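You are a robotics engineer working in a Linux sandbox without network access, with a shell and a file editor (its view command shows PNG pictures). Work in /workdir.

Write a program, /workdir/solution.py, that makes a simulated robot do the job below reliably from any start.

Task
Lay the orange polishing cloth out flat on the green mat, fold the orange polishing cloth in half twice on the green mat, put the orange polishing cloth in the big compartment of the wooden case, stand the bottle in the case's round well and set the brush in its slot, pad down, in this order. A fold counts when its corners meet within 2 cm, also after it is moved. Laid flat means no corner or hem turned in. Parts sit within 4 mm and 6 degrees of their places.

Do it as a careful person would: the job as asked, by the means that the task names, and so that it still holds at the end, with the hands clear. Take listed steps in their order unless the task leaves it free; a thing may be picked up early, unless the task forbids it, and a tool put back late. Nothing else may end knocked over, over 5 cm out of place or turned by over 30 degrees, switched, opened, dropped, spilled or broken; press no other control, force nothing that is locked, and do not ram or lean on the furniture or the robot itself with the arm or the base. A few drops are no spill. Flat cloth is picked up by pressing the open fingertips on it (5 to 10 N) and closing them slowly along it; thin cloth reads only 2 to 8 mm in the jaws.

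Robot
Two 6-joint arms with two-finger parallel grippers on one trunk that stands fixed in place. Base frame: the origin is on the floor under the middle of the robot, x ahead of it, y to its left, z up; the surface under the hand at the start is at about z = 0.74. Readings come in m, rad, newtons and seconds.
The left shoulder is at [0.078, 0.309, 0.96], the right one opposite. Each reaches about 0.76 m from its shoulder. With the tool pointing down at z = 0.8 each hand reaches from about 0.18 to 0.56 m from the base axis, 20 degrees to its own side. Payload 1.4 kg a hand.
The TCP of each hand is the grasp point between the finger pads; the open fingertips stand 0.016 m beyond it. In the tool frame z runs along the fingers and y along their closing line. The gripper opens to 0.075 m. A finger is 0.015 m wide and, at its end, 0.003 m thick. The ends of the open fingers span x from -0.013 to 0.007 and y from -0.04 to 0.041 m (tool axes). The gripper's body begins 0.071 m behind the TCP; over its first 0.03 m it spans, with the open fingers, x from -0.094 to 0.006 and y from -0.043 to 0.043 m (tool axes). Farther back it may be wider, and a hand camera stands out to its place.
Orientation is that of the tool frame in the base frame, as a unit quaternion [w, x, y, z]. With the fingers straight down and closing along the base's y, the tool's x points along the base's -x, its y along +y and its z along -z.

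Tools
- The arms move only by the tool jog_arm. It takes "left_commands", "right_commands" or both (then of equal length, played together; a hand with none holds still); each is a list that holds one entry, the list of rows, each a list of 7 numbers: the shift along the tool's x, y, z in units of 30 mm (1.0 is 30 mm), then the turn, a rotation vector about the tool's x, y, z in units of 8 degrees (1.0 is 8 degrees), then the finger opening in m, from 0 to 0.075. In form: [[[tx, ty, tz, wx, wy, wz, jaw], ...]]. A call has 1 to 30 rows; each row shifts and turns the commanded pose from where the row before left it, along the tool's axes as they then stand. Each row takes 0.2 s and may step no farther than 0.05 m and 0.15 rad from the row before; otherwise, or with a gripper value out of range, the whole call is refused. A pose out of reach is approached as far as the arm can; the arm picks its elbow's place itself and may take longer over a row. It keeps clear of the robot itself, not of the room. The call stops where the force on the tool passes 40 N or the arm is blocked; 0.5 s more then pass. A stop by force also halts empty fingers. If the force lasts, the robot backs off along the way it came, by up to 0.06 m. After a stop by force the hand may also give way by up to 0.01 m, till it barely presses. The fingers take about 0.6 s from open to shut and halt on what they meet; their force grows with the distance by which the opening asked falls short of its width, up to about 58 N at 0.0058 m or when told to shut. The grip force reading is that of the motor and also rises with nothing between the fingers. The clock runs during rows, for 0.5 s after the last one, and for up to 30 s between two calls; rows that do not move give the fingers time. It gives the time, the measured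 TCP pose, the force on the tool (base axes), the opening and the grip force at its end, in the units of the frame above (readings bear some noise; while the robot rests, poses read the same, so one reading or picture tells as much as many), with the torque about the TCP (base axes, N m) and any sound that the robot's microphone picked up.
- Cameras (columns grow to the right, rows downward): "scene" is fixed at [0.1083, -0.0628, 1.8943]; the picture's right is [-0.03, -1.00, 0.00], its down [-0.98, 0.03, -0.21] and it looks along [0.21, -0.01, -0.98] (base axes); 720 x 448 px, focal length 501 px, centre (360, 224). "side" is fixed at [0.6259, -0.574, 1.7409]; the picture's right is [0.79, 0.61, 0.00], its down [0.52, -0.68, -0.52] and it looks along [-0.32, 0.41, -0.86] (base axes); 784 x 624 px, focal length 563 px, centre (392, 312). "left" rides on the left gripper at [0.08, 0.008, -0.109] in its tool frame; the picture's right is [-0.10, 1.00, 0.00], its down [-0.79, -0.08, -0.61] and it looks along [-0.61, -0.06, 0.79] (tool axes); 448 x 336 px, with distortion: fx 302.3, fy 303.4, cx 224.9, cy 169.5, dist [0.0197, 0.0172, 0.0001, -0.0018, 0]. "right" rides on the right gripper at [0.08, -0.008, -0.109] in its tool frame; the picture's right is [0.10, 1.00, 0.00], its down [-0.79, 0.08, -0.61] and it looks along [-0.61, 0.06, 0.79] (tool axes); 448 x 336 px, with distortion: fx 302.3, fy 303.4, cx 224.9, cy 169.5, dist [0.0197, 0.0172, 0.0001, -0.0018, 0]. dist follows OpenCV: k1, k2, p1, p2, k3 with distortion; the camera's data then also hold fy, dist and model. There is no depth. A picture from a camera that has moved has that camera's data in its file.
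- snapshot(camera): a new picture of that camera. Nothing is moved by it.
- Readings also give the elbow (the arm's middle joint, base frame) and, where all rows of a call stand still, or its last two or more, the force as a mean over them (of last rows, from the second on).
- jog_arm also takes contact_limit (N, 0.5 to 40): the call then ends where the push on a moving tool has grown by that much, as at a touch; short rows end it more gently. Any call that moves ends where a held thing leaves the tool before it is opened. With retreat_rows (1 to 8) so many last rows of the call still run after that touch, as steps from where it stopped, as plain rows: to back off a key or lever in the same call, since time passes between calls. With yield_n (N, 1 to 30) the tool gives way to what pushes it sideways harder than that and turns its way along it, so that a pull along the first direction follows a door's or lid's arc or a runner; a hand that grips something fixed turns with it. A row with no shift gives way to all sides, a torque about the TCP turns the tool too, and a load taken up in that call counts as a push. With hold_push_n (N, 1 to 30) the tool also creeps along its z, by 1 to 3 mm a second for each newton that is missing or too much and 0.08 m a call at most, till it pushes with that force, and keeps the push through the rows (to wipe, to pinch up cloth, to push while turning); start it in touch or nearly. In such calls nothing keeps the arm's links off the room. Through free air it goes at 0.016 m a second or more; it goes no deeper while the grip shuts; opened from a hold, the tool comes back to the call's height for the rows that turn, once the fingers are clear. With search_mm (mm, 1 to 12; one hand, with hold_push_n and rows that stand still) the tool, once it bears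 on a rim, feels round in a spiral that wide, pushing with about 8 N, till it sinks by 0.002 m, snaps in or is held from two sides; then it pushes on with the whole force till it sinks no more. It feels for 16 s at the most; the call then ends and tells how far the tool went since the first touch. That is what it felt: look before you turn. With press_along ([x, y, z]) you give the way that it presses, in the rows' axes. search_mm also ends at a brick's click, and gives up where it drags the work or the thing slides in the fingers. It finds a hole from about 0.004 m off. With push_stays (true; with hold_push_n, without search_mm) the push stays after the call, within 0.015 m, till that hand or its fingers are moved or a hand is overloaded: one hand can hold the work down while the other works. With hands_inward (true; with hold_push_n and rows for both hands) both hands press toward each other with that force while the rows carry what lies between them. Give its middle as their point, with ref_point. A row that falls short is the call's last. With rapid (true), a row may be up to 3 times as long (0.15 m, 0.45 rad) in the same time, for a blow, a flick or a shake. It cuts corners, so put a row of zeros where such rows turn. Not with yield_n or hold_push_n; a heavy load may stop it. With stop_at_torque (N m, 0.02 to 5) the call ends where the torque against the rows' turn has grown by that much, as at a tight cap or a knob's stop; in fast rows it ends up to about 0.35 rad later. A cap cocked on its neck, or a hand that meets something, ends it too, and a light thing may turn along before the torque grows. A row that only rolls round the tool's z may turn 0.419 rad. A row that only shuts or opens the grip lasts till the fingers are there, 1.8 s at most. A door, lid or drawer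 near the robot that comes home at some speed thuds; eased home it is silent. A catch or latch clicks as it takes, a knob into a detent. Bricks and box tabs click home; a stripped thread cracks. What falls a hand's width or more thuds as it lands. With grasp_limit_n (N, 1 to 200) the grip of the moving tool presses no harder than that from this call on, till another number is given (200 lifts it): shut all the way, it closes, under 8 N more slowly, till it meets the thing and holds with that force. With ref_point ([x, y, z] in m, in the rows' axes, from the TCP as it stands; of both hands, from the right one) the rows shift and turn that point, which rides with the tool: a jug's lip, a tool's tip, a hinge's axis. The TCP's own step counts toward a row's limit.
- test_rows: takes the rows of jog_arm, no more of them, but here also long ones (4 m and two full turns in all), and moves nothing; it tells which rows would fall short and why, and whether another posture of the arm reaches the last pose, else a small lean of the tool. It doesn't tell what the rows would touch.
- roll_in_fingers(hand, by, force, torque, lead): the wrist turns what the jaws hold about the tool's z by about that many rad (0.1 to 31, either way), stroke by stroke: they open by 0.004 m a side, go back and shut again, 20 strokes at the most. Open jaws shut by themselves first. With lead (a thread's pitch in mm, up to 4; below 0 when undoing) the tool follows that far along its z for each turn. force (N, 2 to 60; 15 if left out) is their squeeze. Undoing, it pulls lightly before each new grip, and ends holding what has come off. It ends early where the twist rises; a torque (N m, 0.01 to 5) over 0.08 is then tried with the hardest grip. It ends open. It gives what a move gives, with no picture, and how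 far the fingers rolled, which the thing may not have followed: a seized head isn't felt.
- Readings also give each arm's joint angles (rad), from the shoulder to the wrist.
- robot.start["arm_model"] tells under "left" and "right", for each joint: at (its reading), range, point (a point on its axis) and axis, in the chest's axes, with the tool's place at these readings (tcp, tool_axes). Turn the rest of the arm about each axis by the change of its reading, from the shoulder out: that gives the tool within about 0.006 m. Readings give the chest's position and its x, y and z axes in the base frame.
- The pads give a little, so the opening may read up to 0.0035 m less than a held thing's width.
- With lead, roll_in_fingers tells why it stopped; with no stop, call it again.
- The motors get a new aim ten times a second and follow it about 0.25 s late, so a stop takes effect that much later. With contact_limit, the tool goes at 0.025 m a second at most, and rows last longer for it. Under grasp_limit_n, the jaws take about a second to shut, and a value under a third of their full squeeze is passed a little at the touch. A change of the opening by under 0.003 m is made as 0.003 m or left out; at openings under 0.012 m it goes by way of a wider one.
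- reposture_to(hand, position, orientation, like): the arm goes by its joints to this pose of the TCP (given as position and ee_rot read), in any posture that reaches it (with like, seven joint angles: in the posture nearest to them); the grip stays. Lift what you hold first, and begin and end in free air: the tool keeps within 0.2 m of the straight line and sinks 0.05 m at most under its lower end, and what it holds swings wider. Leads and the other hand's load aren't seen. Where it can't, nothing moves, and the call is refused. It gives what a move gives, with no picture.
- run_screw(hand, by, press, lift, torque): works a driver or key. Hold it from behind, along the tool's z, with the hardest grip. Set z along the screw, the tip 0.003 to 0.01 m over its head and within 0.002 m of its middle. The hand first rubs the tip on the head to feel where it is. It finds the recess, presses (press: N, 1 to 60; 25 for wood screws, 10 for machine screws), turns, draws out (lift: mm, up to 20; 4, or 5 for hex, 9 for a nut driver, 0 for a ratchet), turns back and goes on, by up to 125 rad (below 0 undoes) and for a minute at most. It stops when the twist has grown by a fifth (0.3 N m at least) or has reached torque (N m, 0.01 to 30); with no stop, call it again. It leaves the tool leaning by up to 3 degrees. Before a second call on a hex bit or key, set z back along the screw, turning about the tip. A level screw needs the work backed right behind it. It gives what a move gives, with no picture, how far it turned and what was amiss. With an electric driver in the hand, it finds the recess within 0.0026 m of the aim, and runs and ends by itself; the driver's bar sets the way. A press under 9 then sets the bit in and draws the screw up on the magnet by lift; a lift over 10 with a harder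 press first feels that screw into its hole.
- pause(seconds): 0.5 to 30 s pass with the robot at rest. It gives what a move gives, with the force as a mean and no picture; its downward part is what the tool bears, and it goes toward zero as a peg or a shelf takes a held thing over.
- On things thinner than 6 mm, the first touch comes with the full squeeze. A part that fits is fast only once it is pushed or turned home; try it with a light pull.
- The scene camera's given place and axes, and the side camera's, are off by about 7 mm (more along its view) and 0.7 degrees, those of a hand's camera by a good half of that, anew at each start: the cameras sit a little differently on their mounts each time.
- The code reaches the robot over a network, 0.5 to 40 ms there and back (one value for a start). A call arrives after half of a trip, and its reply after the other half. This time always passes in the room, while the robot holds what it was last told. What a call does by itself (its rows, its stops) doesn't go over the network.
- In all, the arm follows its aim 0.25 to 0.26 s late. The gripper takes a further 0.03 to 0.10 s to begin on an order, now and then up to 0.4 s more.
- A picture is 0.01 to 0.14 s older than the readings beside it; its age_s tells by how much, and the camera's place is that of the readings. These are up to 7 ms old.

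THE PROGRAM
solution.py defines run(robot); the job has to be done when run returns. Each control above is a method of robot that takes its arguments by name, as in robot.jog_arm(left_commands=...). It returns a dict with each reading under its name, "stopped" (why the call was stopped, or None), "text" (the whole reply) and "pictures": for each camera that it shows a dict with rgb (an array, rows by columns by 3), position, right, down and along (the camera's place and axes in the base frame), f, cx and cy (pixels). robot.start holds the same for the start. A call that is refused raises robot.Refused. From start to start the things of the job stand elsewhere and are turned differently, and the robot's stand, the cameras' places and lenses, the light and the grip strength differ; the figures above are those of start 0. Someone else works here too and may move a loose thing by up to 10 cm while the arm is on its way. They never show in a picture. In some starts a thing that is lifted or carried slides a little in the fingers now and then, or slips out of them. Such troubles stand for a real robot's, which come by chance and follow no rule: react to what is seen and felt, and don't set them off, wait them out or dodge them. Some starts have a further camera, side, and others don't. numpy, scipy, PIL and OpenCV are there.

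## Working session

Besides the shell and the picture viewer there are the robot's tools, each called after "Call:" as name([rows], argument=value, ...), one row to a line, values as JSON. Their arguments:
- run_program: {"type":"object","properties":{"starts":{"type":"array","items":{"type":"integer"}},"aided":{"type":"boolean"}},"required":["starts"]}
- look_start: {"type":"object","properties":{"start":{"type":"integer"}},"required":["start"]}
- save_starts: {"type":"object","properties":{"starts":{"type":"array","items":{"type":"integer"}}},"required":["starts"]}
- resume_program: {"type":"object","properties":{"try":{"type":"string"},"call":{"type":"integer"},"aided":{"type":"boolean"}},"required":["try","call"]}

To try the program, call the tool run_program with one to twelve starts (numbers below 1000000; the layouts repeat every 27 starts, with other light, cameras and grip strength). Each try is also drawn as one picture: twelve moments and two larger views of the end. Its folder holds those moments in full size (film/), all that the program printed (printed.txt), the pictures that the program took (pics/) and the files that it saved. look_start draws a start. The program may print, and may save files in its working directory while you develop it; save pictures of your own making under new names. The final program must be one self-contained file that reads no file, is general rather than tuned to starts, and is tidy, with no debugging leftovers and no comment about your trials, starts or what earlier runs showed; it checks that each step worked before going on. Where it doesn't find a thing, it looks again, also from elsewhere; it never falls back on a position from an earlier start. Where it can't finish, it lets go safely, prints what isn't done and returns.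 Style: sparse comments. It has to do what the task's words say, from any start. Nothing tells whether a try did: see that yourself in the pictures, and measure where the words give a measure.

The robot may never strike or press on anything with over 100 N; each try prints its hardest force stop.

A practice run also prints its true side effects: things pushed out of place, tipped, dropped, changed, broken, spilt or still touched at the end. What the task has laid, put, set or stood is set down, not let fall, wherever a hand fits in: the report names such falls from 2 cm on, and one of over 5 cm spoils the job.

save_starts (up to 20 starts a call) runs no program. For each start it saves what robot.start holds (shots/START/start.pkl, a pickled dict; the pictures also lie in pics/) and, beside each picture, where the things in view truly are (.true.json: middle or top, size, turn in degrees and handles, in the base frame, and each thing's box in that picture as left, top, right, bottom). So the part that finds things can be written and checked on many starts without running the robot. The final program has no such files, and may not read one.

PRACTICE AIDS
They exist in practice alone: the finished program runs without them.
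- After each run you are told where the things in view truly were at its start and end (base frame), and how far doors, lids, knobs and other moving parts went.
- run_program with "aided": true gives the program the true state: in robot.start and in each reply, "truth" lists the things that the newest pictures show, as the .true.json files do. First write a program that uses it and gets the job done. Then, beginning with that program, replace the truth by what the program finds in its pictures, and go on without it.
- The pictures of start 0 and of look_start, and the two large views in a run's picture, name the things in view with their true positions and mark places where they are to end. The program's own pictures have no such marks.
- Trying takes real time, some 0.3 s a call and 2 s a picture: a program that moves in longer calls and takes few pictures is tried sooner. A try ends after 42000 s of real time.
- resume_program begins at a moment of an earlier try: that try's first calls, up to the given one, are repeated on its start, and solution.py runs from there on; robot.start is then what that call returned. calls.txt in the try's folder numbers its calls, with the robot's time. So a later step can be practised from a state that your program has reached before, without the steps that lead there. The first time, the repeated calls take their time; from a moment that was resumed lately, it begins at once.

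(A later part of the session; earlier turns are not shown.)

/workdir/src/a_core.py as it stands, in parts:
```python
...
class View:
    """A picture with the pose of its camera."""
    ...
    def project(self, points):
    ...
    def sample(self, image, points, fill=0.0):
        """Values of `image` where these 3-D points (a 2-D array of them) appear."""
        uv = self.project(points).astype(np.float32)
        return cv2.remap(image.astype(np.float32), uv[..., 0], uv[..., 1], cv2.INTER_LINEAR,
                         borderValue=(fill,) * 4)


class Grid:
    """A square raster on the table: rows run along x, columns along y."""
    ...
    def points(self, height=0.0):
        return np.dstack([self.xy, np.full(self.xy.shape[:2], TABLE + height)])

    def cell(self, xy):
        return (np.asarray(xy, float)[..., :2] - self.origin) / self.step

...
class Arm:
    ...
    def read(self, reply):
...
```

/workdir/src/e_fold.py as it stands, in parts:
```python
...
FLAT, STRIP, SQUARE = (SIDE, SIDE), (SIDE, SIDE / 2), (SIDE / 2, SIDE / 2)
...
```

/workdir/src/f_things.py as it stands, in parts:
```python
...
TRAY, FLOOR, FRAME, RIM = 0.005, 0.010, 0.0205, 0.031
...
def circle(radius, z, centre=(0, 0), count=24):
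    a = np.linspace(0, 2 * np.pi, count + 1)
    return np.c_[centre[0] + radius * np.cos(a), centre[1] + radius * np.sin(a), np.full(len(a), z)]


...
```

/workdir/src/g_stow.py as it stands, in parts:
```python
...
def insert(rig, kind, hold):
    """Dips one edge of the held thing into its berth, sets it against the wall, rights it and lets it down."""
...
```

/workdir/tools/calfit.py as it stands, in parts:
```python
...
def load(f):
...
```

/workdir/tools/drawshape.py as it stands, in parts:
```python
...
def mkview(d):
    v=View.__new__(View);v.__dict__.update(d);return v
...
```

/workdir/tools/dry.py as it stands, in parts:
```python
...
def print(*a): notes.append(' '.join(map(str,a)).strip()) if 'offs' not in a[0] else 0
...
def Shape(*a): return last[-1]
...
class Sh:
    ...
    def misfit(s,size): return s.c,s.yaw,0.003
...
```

```bash
cd /workdir && for s in 2 9 21; do echo == $s; cut -c1-150 runs/038_start$s/log.txt | sed 's/ open .*top [0-9]* / /' | head -34; done
```

```text
== 2
[37 46s] cal
[44 54s] free area 0.24 stray 49 [[-55,-141,1],[-10,-211,1],[70,-283,1],[-26,-169,36]] w [749, 749]
   take right [57, -330] c2 miss 48 body -3.1 tilt 0.10 gap 40 w 23
[57 83s] trail right far 0.275 [[-63,-21,1],[-49,-143,1],[27,-292,7],[-4,-135,15]] w [252, 24]
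   take left [-64, -19] c0 miss 1 body 0.0 tilt 0.35 gap 36 w 19
[65 102s]   hang 0.259 of 0.262 [[-165,158,229],[-170,0,58],[-148,-182,195],[-178,23,228]] w [19, 24]
[71 110s] folded [[79,158,25],[-80,16,16],[54,-187,1],[67,28,4]] w [19, 252]
   corners [([54, -186], 320, 2.1, 0.67, 'T'), ([-79, 5], 207, 7.1, 0.95, ''), ([87, 138], 6, 23.1, 0.91, '')]
   take right [-73, 8] c1 miss 10 body -0.8 tilt 0.40 gap 46 w 22
   clean True 191
[79 130s]   hang 0.202 of 0.216 [[161,115,207],[167,-105,194],[145,-122,42],[166,66,109]] w [19, 22]
[90 146s] free area 0.72 stray 33 [[-136,100,12],[-149,-103,11],[95,-157,1],[35,70,2]] w [247, 254]
[90 146s] relay clean False [[-136,100,12],[-149,-103,11],[95,-157,1],[35,70,2]] w [247, 254]
   take left [-131, 97] c0 miss 6 body 0.8 tilt 0.30 gap 46 w 28
   take right [-154, -101] c1 miss 5 body -0.8 tilt 0.30 gap 46 w 23
[99 166s]   hang 0.198 of 0.201 [[-161,123,228],[-170,-109,210],[-124,-107,20],[-143,106,97]] w [29, 24]
[106 176s] free area 0.56 stray 31 [[61,115,12],[71,-106,2],[-101,-108,1],[17,92,1]] w [247, 252]
   take right [103, -117] c1 miss 33 body 2.9 tilt 0.60 gap 40 w 22
[119 206s] trail right far 0.240 [[20,-72,1],[49,-271,27],[34,-222,1],[-28,-40,10]] w [247, 22]
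   not there
[128 224s] trail right far 0.234 [[9,-75,1],[50,-270,31],[44,-194,1],[-48,-54,11]] w [247, 22]
   not there
[137 242s] trail right far 0.241 [[5,-73,1],[53,-271,28],[40,-214,1],[-65,-59,8]] w [247, 22]
   not there
[146 259s] trail right far 0.237 [[9,-68,1],[49,-268,29],[26,-224,1],[-85,-68,13]] w [247, 22]
   take left [-82, -80] c3 miss 12 body 0.0 tilt 0.45 gap 36 w 19
[154 279s]   hang 0.212 of 0.215 [[-168,10,73],[-165,-103,231],[-178,-39,102],[-175,142,219]] w [19, 22]
[160 287s] folded [[-27,8,22],[77,-101,27],[-25,-46,1],[68,137,15]] w [19, 252]
   corners [([7, -53], 178, 19.2, 0.98, ''), ([38, 94], 48, 31.7, -0.4, ''), ([35, 65], 65, 43.7, 0.67, '')]
   take right [6, -57] c2 miss 32 body -0.8 tilt 0.40 gap 46 w 19
   clean False 174
[168 306s]   hang 0.186 of 0.186 [[-161,79,54],[-117,-117,104],[-172,-84,147],[-190,100,222]] w [19, 19]
[175 316s] free area 0.49 stray 25 [[-51,55,29],[-24,-115,1],[11,-84,1],[61,127,1]] w [250, 250]
   take right [-43, 66] c0 miss 12 body 0.0 tilt 0.60 gap 40 w 23
== 9
[37 45s] cal
[44 54s] free area 0.30 stray 39 [[-29,-158,1],[-22,-240,1],[13,-360,1],[-121,-247,1]] w [751, 751]
   take right [-123, -245] c3 miss 2 body 0.0 tilt 0.00 gap 40 w 14
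[58 77s] trail right far 0.271 [[-8,-52,10],[-81,61,1],[-11,0,2],[79,-141,1]] w [249, 14]
   take left [-83, 61] c1 miss 1 body 0.0 tilt 0.40 gap 36 w 0
   take left [-89, 66] c1 miss 3 body 0.0 tilt 0.40 gap 46 w 23
[74 110s]   hang 0.256 of 0.258 [[-169,14,91],[-158,197,222],[-135,36,59],[-138,-95,182]] w [23, 14]
[80 118s] folded [[-49,21,2],[90,188,23],[-58,41,3],[67,-88,1]] w [23, 255]
   corners [([-31, -6], 204, 6.2, 0.99, ''), ([-13, -18], 204, 6.4, 1.0, ''), ([-54, 43], 183, 8.1, 1.0, 'T')]
   take right [-26, -2] c0 miss 32 body 0.8 tilt 0.40 gap 46 w 87
   no tool right [-14, 12]
[97 144s] trail left far 0.283 [[-29,122,5],[59,302,69],[31,165,8],[-130,55,1]] w [23, 246]
   take right [-88, 51] c3 miss 41 body 0.0 tilt 0.10 gap 36 w 17
   ! stopped 104 stopped in row 5 (right hand): the held thing left the tool; the commanded pose is now the measured one
the right hand lost its hold
[111 168s] trail left far 0.279 [[-25,112,13],[61,301,66],[30,160,10],[-131,63,1]] w [23, 249]
   take right [-136, 62] c3 miss 4 body 0.0 tilt 0.00 gap 36 w 14
[119 183s]   hang 0.270 of 0.272 [[-140,37,78],[-153,200,211],[-142,31,65],[-162,-124,236]] w [23, 14]
[125 196s] folded [[-31,33,1],[102,196,3],[-45,28,1],[85,-123,32]] w [252, 14]
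   corners [([118, 180], 283, 15.8, 0.99, ''), ([-45, 23], 182, 16.9, 0.97, 'T'), ([106, -105], 19, 19.2, 0.82, '')]
   take left [-39, 24] c2 miss 6 body 0.8 tilt 0.55 gap 46 w 20
   clean False 180
[133 211s]   hang 0.182 of 0.192 [[-169,146,256],[-173,163,63],[-183,144,216],[-176,-72,231]] w [20, 14]
[140 221s] free area 0.35 stray 45 [[58,144,19],[-37,150,4],[66,135,4],[47,-55,14]] w [249, 244]
   take right [121, 154] c2 miss 57 body -3.1 tilt 0.65 gap 40 w 26
[153 248s] trail right far 0.272 [[74,-172,11],[12,-81,1],[-35,84,1],[-7,19,8]] w [249, 23]
   take left [-37, 85] c2 miss 2 body -0.2 tilt 0.45 gap 36 w 20
[161 266s]   hang 0.257 of 0.256 [[-145,-94,209],[-146,11,77],[-155,176,249],[-228,33,77]] w [20, 23]
[167 274s] folded [[93,-91,37],[-28,12,5],[96,176,38],[-69,40,1]] w [20, 255]
   corners [([-65, 38], 194, 2.7, 1.0, 'T'), ([106, 165], 21, 12.9, 0.94, ''), ([96, -120], 282, 22.5, 0.97, '')]
   take right [-76, 37] c3 miss 7 body -0.8 tilt 0.35 gap 46 w 23
   clean True 189
[175 294s]   hang 0.206 of 0.214 [[194,-73,35],[190,158,53],[170,155,232],[177,-77,211]] w [20, 23]
[186 310s] free area 0.93 stray 10 [[89,-108,16],[126,127,1],[-121,166,6],[-126,-76,1]] w [246, 249]
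== 21
[37 42s] cal
[44 50s] free area 0.25 stray 50 [[-92,-168,1],[-90,-254,1],[-19,-360,1],[-39,-237,1]] w [752, 752]
   take right [-82, -173] c0 miss 11 body 0.0 tilt 0.00 gap 40 w 23
[58 80s] trail right far 0.243 [[35,-255,13],[28,-105,1],[31,35,4],[29,-139,1]] w [248, 24]
   no tool left [30, 26]
[65 90s] trail right far 0.235 [[34,-256,11],[35,-105,1],[7,18,1],[18,-129,1]] w [248, 24]
   no tool left [9, 21]
[72 101s] trail right far 0.227 [[33,-254,11],[26,-100,1],[10,8,1],[31,-120,13]] w [248, 24]
   no tool left [11, 9]
[79 111s] trail right far 0.225 [[33,-255,9],[26,-101,2],[10,15,1],[34,-117,12]] w [248, 24]
   no tool left [11, 11]
[86 122s] trail right far 0.226 [[31,-256,10],[24,-102,2],[10,16,1],[34,-117,12]] w [248, 24]
   no tool left [11, 12]
[93 132s] trail right far 0.227 [[33,-255,10],[25,-103,2],[7,14,1],[35,-117,12]] w [248, 24]
   no tool left [7, 10]
[100 143s] trail right far 0.226 [[36,-257,11],[29,-103,2],[22,19,4],[42,-120,12]] w [248, 24]
   no tool left [21, 11]
[107 153s] trail right far 0.227 [[33,-255,10],[24,-102,2],[15,13,1],[36,-119,12]] w [248, 24]
   no tool left [15, 10]
[114 164s] trail right far 0.227 [[32,-257,9],[25,-104,2],[11,11,1],[36,-120,12]] w [248, 24]
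   no tool left [11, 7]
[121 174s] trail right far 0.229 [[32,-256,9],[23,-102,2],[7,12,1],[34,-119,12]] w [248, 24]
   no tool left [7, 9]
[128 185s] trail right far 0.229 [[33,-256,10],[25,-102,2],[10,13,1],[37,-119,12]] w [248, 24]
   no tool left [10, 8]
[135 195s] trail right far 0.229 [[33,-257,10],[25,-102,2],[14,13,1],[35,-119,12]] w [248, 24]
   no tool left [14, 9]
[142 206s] trail right far 0.223 [[34,-257,11],[26,-103,2],[12,11,2],[35,-119,12]] w [248, 24]
   no tool left [11, 8]
[149 216s] trail right far 0.224 [[32,-255,10],[27,-100,2],[15,12,2],[35,-118,12]] w [248, 24]
   no tool left [15, 7]
[156 227s] trail right far 0.228 [[33,-256,6],[25,-101,2],[12,12,2],[34,-117,11]] w [248, 24]
   no tool left [11, 8]
[163 237s] trail right far 0.226 [[34,-254,7],[24,-101,2],[12,13,2],[36,-118,11]] w [248, 24]
```

```bash
cd /workdir && sed -i 's/\bdraw(rig/lead(rig/g' src/e_fold.py && cat tools/cl.py | head -30; cat tools/build.py; python3 - <<'P'
import glob,pickle,sys,cv2,numpy as np
sys.path.insert(0,'tools')
from drawshape import mkview
ims=[]
for f in sorted(glob.glob('runs/038_start2/d*.pkl')):
    r=pickle.load(open(f,'rb'))
    if 118<=r['n']<=130:
        print(r['label'],r['n'],r.get('xy'))
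        for v in r['views']:
            im=v['rgb'][...,::-1].copy()
            if 'xy' in r:
                u=mkview(v).project(np.array([[*r['xy'],0.74]]))[0].astype(int); cv2.circle(im,tuple(map(int,u)),6,(255,255,255),1)
            ims.append(cv2.resize(im,(int(336*im.shape[1]/im.shape[0]),336)))
cv2.imwrite('view/t.png',np.hstack(ims[:3]))
P
grep -h '!' runs/038_*/log.txt | cut -c1-170
```

```text
import sys,glob,pickle,os,numpy as np,cv2
sys.path.insert(0,'/workdir/tools')
from drawshape import mkview, Mat, at
# cl.py labels W run.. : for each kept set, all views cropped round the cloth (one row each)
labs,W=sys.argv[1].split(','),int(sys.argv[2]);ims=[];H=float(os.environ.get('H',0.12));cols=int(os.environ.get('C',4))
VS=[int(x) for x in os.environ.get('V','0,2').split(',')]
for d in sys.argv[3:]:
    for f in sorted(glob.glob(d+'/d[0-9]*.pkl')):
        r=pickle.load(open(f,'rb'))
        if r['label'].split()[0] not in labs: continue
        t=r['truth']['orange polishing cloth'];c=np.array(t.get('centre',t.get('middle')))
        for i in VS:
            v=mkview(r['views'][min(i,len(r['views'])-1)])
            u=v.project(c[None])[0];h=H*v.K[0,0]/np.linalg.norm(c-v.pos)
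            M=np.array([[W/2/h,0,W/2-u[0]*W/2/h],[0,W/2/h,W/2-u[1]*W/2/h]])
            im=cv2.warpAffine(v.rgb,M,(W,W),flags=cv2.INTER_CUBIC)[...,::-1].copy()
            if os.environ.get('D'):
                for p in v.project(r['own']): cv2.circle(im,tuple(int(x) for x in M@[*p,1]),2,(255,0,0),-1)
            cv2.putText(im,'%s %s %d'%(d.rstrip('/').split('/')[-1].replace('_start',':'),r['label'],r['n']),(3,12),0,0.42,(255,255,255),1)
            ims.append(im)
if os.environ.get('S'): a,b=os.environ['S'].split(':');ims=ims[int(a):int(b)]
cols=min(cols,len(ims))
while len(ims)%cols: ims.append(np.zeros_like(ims[0]))
cv2.imwrite('/workdir/view/t.png',np.vstack([np.hstack(ims[i:i+cols]) for i in range(0,len(ims),cols)]))
import sys,pickle,base64,glob
# build.py part part ... [@run:n ...]
res=[];parts=[]
for a in sys.argv[1:]:
    if a[0]=='@':
        d,n=a[1:].split(':');n=int(n)
        res.append((n,pickle.load(open(f'/workdir/runs/{d}/state.pkl','rb'))[n]))
    else: parts+=('a_core b_hands c_see d_spread e_fold f_things g_stow dev'.split() if a=='ALL' else [a])
s=''.join(open(f'/workdir/src/{p}.py').read() for p in parts)
if 'dev' in parts: s+='\nRESUME = '+(repr(base64.b64encode(pickle.dumps(res))) if res else 'None')+'\n'
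compile(s,'solution.py','exec')
open('/workdir/solution.py','w').write(s)
survey 119 None
close 121 [ 0.48725394 -0.02315455]
survey 128 None
close 130 [ 0.47204442 -0.02789775]
   ! 80 left hand out of reach, approached as far as the arm can: row 12 (row 12: the arm is stretched; short by 0.009 m and 0.035 rad)
   ! 143 right hand out of reach, approached as far as the arm can: row 8 (row 8: the arm would meet the other arm; short by 0.025 m and 0.035 rad)
   ! 147 right hand out of reach, approached as far as the arm can: row 2 (row 2: the arm would meet the other arm; short by 0.027 m and 0.035 rad)
   ! 359 right hand out of reach, approached as far as the arm can: row 7 (row 7: the arm would meet the other arm; short by 0.006 m and 0.035 rad)
   ! 363 right hand out of reach, approached as far as the arm can: row 1 (row 1: the arm would meet the other arm; short by 0.004 m and 0.017 rad)
   ! stopped 83 stopped in row 2 (left hand): the held thing left the tool; the commanded pose is now the measured one
   ! 96 right hand out of reach, approached as far as the arm can: row 3 (row 3: the arm would meet the other arm; short by 0.017 m and 0.035 rad)
   ! 98 right hand out of reach, approached as far as the arm can: row 1 (row 1: the arm would meet the other arm; short by 0.021 m and 0.052 rad)
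   ! 101 right hand out of reach, approached as far as the arm can: row 3 (row 3: the arm would meet the other arm; short by 0.007 m and 0.0 rad)
   ! 103 right hand out of reach, approached as far as the arm can: row 1 (row 1: the arm would meet the other arm; short by 0.027 m and 0.052 rad)
   ! 211 right hand out of reach, approached as far as the arm can: row 3 (row 3: the arm would meet the other arm; short by 0.026 m and 0.07 rad)
   ! 213 right hand out of reach, approached as far as the arm can: row 1 (row 1: the arm would meet the other arm; short by 0.029 m and 0.07 rad)
   ! stopped 376 stopped in row 5 (left hand): the held thing left the tool; the commanded pose is now the measured one
   ! stopped 104 stopped in row 5 (right hand): the held thing left the tool; the commanded pose is now the measured one
```

View /workdir/view/t.png

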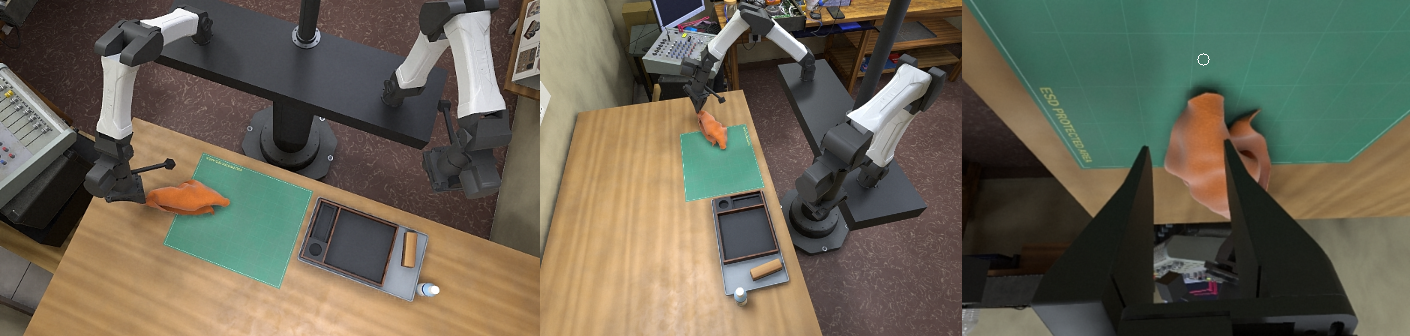

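```bash
cd /workdir && cat src/g_stow.py; grep -n "^def \|^class \|    def " src/f_things.py; sed -n '1,12p;150,260p' src/f_things.py
```

```text
# ---------------------------------------------------------------- stowing the bottle and the brush

def inspect(rig, arm, point, height=0.15):
    """A picture from the hand, taken as steeply over the point as the arm can."""
    for tilt in np.arange(-0.1, 1.0, 0.05):
        R = tool(arm.bearing(point), tilt)
        sight, p = R @ unit([-0.42, 0, 1]), point - R @ arm.lens
        pose = p + sight * (TABLE + height - (p + R @ POINT)[2]) / sight[2], R
        if arm.margin(pose) > 0.1 and clear(rig, pose):
            break
    rig.swing({arm: pose})
    return rig.look(arm)


def vantages(rig):
    """Ever new sets of pictures: from the fixed cameras, then from the hand at several places."""
    for spot in (None, None, (0, 0.3), (0, 0.5), (0.15, 0.55), (0.15, 0.3), None):
        if spot is None:
            rig.park()
            yield rig.overview() + [rig.look(rig.left)]
        else:
            yield [inspect(rig, rig.left, at(rig.mat.point(*spot)), 0.22)]


def locate_case(rig):
    for views in vantages(rig):
        rig.case = find_case(rig, views)
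        if rig.case:
            rig.obstacles = [(rig.case.point(TRAY_CENTRE), np.abs(rig.case.R[:2, :2]) @ TRAY_HALF, 0.035)]
            return views
    raise Failed("the case is not to be seen")


def locate(rig, kind):
    """The thing as the hand's camera shows it from close by."""
    find = find_bottle if kind is Bottle else find_brush
    for views in chain([locate_case(rig)], vantages(rig)):
        found = sorted((t for view in views for t in find(rig, view)), key=lambda t: -t.score - t.faintest)
        for thing in found[:2]:
            tell(rig, 'coarse', thing)  # DEV
            view = inspect(rig, rig.left, thing.p + thing.R[:, 2] * 0.03)
            thing.fit(view, 0.006, 0.06)
            tell(rig, 'close', thing, view)  # DEV
            if thing.shows(view) or thing.fit(view, 0.005, 0.1, 0.005, 0.12).shows(view):
                return thing
    raise Failed("the %s is not to be seen" % kind.name)


def settle(rig, arm, pose, within, **options):
    """Goes to the pose and makes up for what the soft joints leave."""
    if not rig.move({arm: pose}, rest=1, **options):
        return False
    for _ in range(4):
        (p, R), miss = arm.aim, pose[0] - arm.pose[0]
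        if norm(miss * [1, 1, 0.4]) < within or norm(miss) > 0.008:
            break
        rig.move({arm: (p + 0.8 * miss, R)}, rest=1)
    print('     settle', _, np.round((pose[0] - arm.pose[0]) * 1000, 1))  # DEV
    return norm(pose[0] - arm.pose[0]) < 0.005


def holding(thing, hold):
    """The tool's pose for this pose of the thing; `hold` is the tool's pose in the thing's frame."""
    return thing.p + thing.R @ hold[0], thing.R @ hold[1]


def hold_of(thing, pose):
    return thing.R.T @ (pose[0] - thing.p), thing.R.T @ pose[1]


def held(kind, hold, pose):
    R = pose[1] @ hold[1].T
    return kind(pose[0] - R @ hold[0], R)


def raised(pose, height):
    return pose[0] + UP * height, pose[1]


def upright(rig, kind, xy, height):
    yaw = rig.left.bearing(xy) if kind is Bottle else wrap(heading(rig.case.R[:, 0]), np.pi)
    return kind(at(xy, height), rot([0, 0, yaw]))


def berth(rig, kind, height=FLOOR):
    return upright(rig, kind, rig.case.point(WELL if kind is Bottle else SLOT), height)


def route(rig, thing, detour):
    """Poses on the way to the berth; the detour leads low round the case instead of over the cloth."""
    kind, (x, y) = type(thing), rig.case.local(thing.p)
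    if detour and kind is Bottle and (y > 0.135 or x > 0.11):
        stops = [(x, y, 0.022), (0.128, min(y, 0.25), 0.022), (0.128, WELL[1], 0.022), (0.128, WELL[1], 0.046)]
        stops = [upright(rig, kind, rig.case.point(stop[:2]), stop[2]) for stop in stops]
        return stops + [berth(rig, kind, 0.046)]
    return [kind(at(thing.p, 0.06), thing.R), berth(rig, kind, 0.06), berth(rig, kind, 0.046)]


def plan_grasp(rig, thing):
    """A hold, and a route, that the arm can keep from end to end."""
    arm, kind = rig.left, type(thing)
    ahead = way(arm.bearing(thing.p))
    if kind is Bottle:
        side = unit(np.cross(thing.R[:, 2], np.r_[ahead, 0]))
        thing.R = np.c_[np.cross(side, thing.R[:, 2]), side, thing.R[:, 2]]
    elif thing.R[:2, 0] @ ahead < 0:
        thing.R = thing.R @ rot([0, 0, np.pi])
    for detour, most in ((True, 0.75), (False, 1.0)):
        stops = route(rig, thing, detour)
        for tilt in np.arange(0.3, most, 0.05):
            hold = UP * kind.handle, tool(0, tilt)
            if min(arm.margin(holding(t, hold)) for t in [thing, berth(rig, kind), *stops]) > 0.13:
                print('   tilt', tilt, detour)  # DEV
                return hold, detour
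    raise Failed("the %s is out of reach" % kind.name)


def pick(rig, thing, hold):
    """Grips the thing, making sure on the way that it is still there; returns the hold as it came out."""
    arm = rig.left
    for back, go in ((0.075, rig.swing), (0.03, rig.move)):
        p, R = holding(thing, hold)
        go({arm: (p - R[:, 2] * back, R)}, jaw=thing.gap, rest=1)
        view = rig.look(arm)
        thing.fit(view, 0.004, 0.03 * isinstance(thing, Brush))
        tell(rig, 'near', thing, view)  # DEV
        if not thing.shows(view):
            return None
    if not settle(rig, arm, holding(thing, hold), 0.0015, speed=0.06):
        return None
    rig.grip([arm], 0, 2, grasp_limit_n=25)
    print('   width', arm.width, arm.grip)  # DEV
    view = rig.look(arm)
    thing.fit(view, 0.002, 0.02 * isinstance(thing, Brush))
    tell(rig, 'gripped', thing, view)  # DEV
    if not (0.026 < arm.width < 0.036 and thing.shows(view)):
        return None
    arm.holding = 0.02
    return hold_of(thing, arm.pose)


def review(rig, kind, hold):
    """Looks at the held thing over its berth: corrects the case's pose and returns the hold as it now is."""
    view = rig.look(rig.left)
    tell(rig, 'expected', held(kind, hold, view.tool))  # DEV
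    near, far = (held(kind, hold, view.tool).fit(view, 0.001 * k, 0.01 * (kind is Brush), 0.004 * k, 0.03 * k)
                 for k in (1, 3))
    thing = far if far.score > near.score + 0.08 else near
    tell(rig, 'carried', thing, view)  # DEV
    view.hide(thing.p + thing.bulk @ thing.R.T)
    rig.case.fit(view, 0.003, 0.005)
    tell(rig, 'case', rig.case)  # DEV
    return hold_of(thing, view.tool) if thing.shows(view) and rig.case.score > 0.3 else None


def leaning(goal, shift, height, roll, pitch):
    """The thing over its berth, its toe dipped and shifted towards the nearest walls."""
    R = goal.R @ rot(goal.lean * [0, pitch, 0]) @ rot(goal.lean * [roll, 0, 0])
    toe = goal.p + goal.R @ (goal.toe - goal.play * shift) + UP * (goal.mouth - FLOOR + height)
    return type(goal)(toe - R @ goal.toe, R)


def insert(rig, kind, hold):
    """Dips one edge of the held thing into its berth, sets it against the wall, rights it and lets it down."""
    arm, goal, depth = rig.left, berth(rig, kind), kind.mouth - FLOOR
    above, entered = (-1, 0.003, 1, 1, 0), (0, -0.01, 0, 0, 1.2)
    settle(rig, arm, holding(leaning(goal, *above[:4]), hold), 0.001, speed=0.08)
    slack = (arm.aim[0] - arm.pose[0]) * [1, 1, 0]

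    def follow(*path):
        steps = []
        for *stage, push in np.vstack([np.linspace(a, b, 4)[1:] for a, b in zip(path, path[1:])]):
            p, R = holding(leaning(goal, *stage), hold)
            steps.append((arm.pressing((p + slack * stage[3], R), push, -hold[0] @ hold[1]), 0))
        rig.send({arm: steps + steps[-1:]})
        print('      path', np.round(1000 * (held(kind, hold, arm.pose).p - goal.p), 1), arm.force)  # DEV
        return held(kind, hold, arm.pose).p[2] - goal.p[2]

    return (follow(above, (-1, -0.005, 1, 1, 1.2), (0.75, -0.006, 1, 1, 1.2), (0.65, -0.007, 0, 1, 1.2),
                   (0.5, -0.009, 0, 0.3, 1.2), entered) < depth - 0.004
            and follow(entered, (-0.35, -depth - 0.004, 0, 0, 1.5)) < 0.004)


def withdraw(rig, kind):
    arm = rig.left
    arm.holding = 0.0
    rig.grip([arm], 0.041, 2, grasp_limit_n=200)
    rig.move({arm: raised(arm.pose, 0.03)}, speed=0.08)
    here = tip(arm)
    rig.move({arm: reach(rig, arm, here[:2], 0.13, facing(arm.aim[1]), np.arccos(-arm.aim[1][2, 2]))}, jaw=kind.gap)


def is_stowed(rig, kind):
    view = inspect(rig, rig.left, berth(rig, kind, 0.04).p)
    thing = berth(rig, kind)
    thing.sunk = kind.mouth - FLOOR
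    shown = thing.fit(view, 0.004, 0.03 * (kind is Brush)).shows(view)
    tell(rig, 'end', thing, view)  # DEV
    view.hide(thing.p + thing.bulk @ thing.R.T)
    rig.case.fit(view, 0.004, 0.01)
    tell(rig, 'case', rig.case)  # DEV
    goal = berth(rig, kind)
    print('      off', np.round(1000 * (thing.p - goal.p), 1))  # DEV
    return shown and norm(thing.p - goal.p) < 0.0035 and (kind is Bottle or norm(thing.R[:, 0] - goal.R[:, 0]) < 0.07)


def stow(rig, kind):
    arm = rig.left
    for _ in range(8):
        thing = locate(rig, kind)
        if norm(thing.p - berth(rig, kind).p) < 0.008 and is_stowed(rig, kind):
            return
        hold, detour = plan_grasp(rig, thing)
        try:
            hold = pick(rig, thing, hold)
            if hold:
                stops = route(rig, thing, detour)
                rig.move({arm: [holding(stop, hold) for stop in stops]}, speed=0.13, rest=1)
                say(rig, 'over')  # DEV
                for _ in range(3):
                    seen = review(rig, kind, hold)
                    if seen and insert(rig, kind, seen):
                        break
                    rig.move({arm: holding(berth(rig, kind, 0.046), seen or hold)}, speed=0.08, rest=1)
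                else:
                    back = [holding(stop, seen or hold) for stop in stops[::-1] + [thing]]
                    rig.move({arm: back}, speed=0.13, rest=1)
        except Setback:
            print('SLIPPED')  # DEV
            hold = None
        withdraw(rig, kind)
        if hold and is_stowed(rig, kind):
            say(rig, 'stowed')  # DEV
            return
    raise Failed("the %s would not go into its place" % kind.name)
10:def circle(radius, z, centre=(0, 0), count=24):
15:def frame(half, z, centre=(0, 0)):
20:def segments(line):
24:def turned_to(edges, eye, side):
29:def silhouette(points, eye):
36:class Thing:
40:    def __init__(self, p, R=np.eye(3)):
44:    def point(self, xy):
47:    def local(self, xy):
50:    def contrast(self, step):
53:    def probes(self, view, pixels):
65:    def fit(self, view, shift, turn=0.0, rise=0.0, tilt=0.0):
89:    def colour(self, view, points):
94:class Case(Thing):
97:    def contrast(self, step):
100:    def edges(self, eye):
108:class Bottle(Thing):
115:    def edges(self, eye):
120:    def shows(self, view):
127:class Brush(Thing):
133:    def edges(self, eye):
136:    def shows(self, view):
142:def patches(grid, mask, size, rim, count):
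156:def plan_view(rig, view, height):
161:def support(rig, xy):
169:def find_case(rig, views):
179:def find_brush(rig, view):
187:def find_bottle(rig, view):


# ---------------------------------------------------------------- seeing the case, the bottle and the brush

TRAY, FLOOR, FRAME, RIM = 0.005, 0.010, 0.0205, 0.031
WELL, SLOT, BAY = np.array([0.0555, -0.0855]), np.array([-0.0275, -0.0855]), np.array([0.0, 0.03])
TRAY_CENTRE, TRAY_HALF = np.array([0.0, 0.042]), np.array([0.0975, 0.1675])


def circle(radius, z, centre=(0, 0), count=24):
    a = np.linspace(0, 2 * np.pi, count + 1)
    return np.c_[centre[0] + radius * np.cos(a), centre[1] + radius * np.sin(a), np.full(len(a), z)]
    best = np.max(scores, 0)
    peaks = np.argwhere((best == ndi.maximum_filter(best, 9)) & (best > 0))
    peaks = sorted(map(tuple, peaks), key=lambda c: -best[c])[:count]
    return [(grid.xy[c], yaws[np.argmax([s[c] for s in scores])], best[c]) for c in peaks]


def plan_view(rig, view, height):
    grid = Grid(rig.mat.point(0, 0.25), 0.52, 0.004)
    return grid, np.moveaxis(view.sample(chroma(view.rgb) - view.wood, grid.points(height), np.nan), -1, 0)


def support(rig, xy):
    """The height at which a thing stands at this place."""
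    local = rig.case.local(xy)
    if norm(local - WELL) < 0.006 or (np.abs(local - SLOT) < 0.006).all() or (np.abs(local - BAY) < 0.075).all():
        return FLOOR
    return TRAY if (np.abs(local - TRAY_CENTRE) < TRAY_HALF).all() else 0.0


def find_case(rig, views):
    found = []
    for view in views:
        grid, (red, yellow, light) = plan_view(rig, view, FRAME)
        felt = (light < -0.55) & (red > -0.4) | (red > 0.15)
        found += [Case(at(xy), rot([0, 0, yaw + flip])).fit(view, 0.005, 0.03) for flip in (0, np.pi)
                  for xy, yaw, fill in patches(grid, felt, (0.182, 0.242), 0.016, 2) if fill > 0.35]
    return max((c for c in found if c.cover > 0.7 and c.score > 0.36), key=lambda c: c.score, default=None)


def find_brush(rig, view):
    grid, (red, yellow, light) = plan_view(rig, view, 0.03)
    even = ndi.morphological_gradient(np.nan_to_num(light), 2) < 0.15
    wood = (np.abs(red - 0.3 * yellow) < 0.1) & (yellow > -0.15) & (light > -0.6)
    return [Brush(at(xy, support(rig, xy)), rot([0, 0, yaw])).fit(view, 0.004, 0.06)
            for xy, yaw, fill in patches(grid, wood * (0.6 + 0.4 * even), (0.094, 0.028), 0.012, 6) if fill > 0.1]


def find_bottle(rig, view):
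    grid, (red, yellow, light) = plan_view(rig, view, 0.062)
    blue = np.nan_to_num(np.clip(np.minimum(-red, -yellow) / 0.15 - 1.5, 0, 1.5) * (light > -0.8))
    return [Bottle(at(xy, support(rig, xy))).fit(view, 0.007)
            for xy, _, fill in patches(grid, blue, (0.025, 0.025), 0.012, 4) if fill > 0.15]
```

```bash
cd /workdir && cat > tools/lib.py <<'P'
import pickle,glob
_s=''.join(open('/workdir/src/%s.py'%p).read() for p in 'a_core b_hands c_see d_spread e_fold f_things g_stow'.split())
exec(_s)
def mk(d):
    v=View.__new__(View); v.__dict__.update(d); return v
def recs(d,*labels):
    for f in sorted(glob.glob(d+'/d[0-9]*.pkl')):
        r=pickle.load(open(f,'rb'))
        if r['label'] in labels: r['run']=d.rstrip('/').split('/')[-1].replace('_start',':'); yield r
def sheet(ims,cols,name='t'):
    ims=list(ims)
    while len(ims)%cols: ims.append(ims[0]*0)
    cv2.imwrite('/workdir/view/%s.png'%name,np.vstack([np.hstack(ims[i:i+cols]) for i in range(0,len(ims),cols)]))
def mm(v): return np.round(np.asarray(v)*1000).astype(int).tolist()
P
python3 - <<'P'
import sys; sys.path.insert(0,'tools')
from lib import *
ims=[]
for d in ['106','107','108','109','111','113','114','116','122','123']:
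    for r in recs(glob.glob('runs/%s_*'%d)[0],'bay'):
        v=mk(r['views'][0]); c=r['mat'][0]+[-0.04,0.353]
        g=Grid(c,0.11,0.0007); sh=Shape([v],g,height=FLOOR+0.004,dimmest=-0.55)
        im=v.sample(v.rgb,g.points(FLOOR+0.004)).astype(np.uint8)[...,::-1].copy()
        for p in g.cell(sh.ring)[::2]: im[int(p[0]),int(p[1])]=(255,255,255)
        for p in g.cell(r['own']): cv2.circle(im,(int(p[1]),int(p[0])),2,(255,0,0),-1)
        cv2.putText(im,'%s %d'%(r['run'],1000*sh.misfit(SQUARE)[2]),(3,12),0,0.45,(255,255,255),1)
        ims.append(im)
sheet(ims,5)
P
```

```text
(no output)
```

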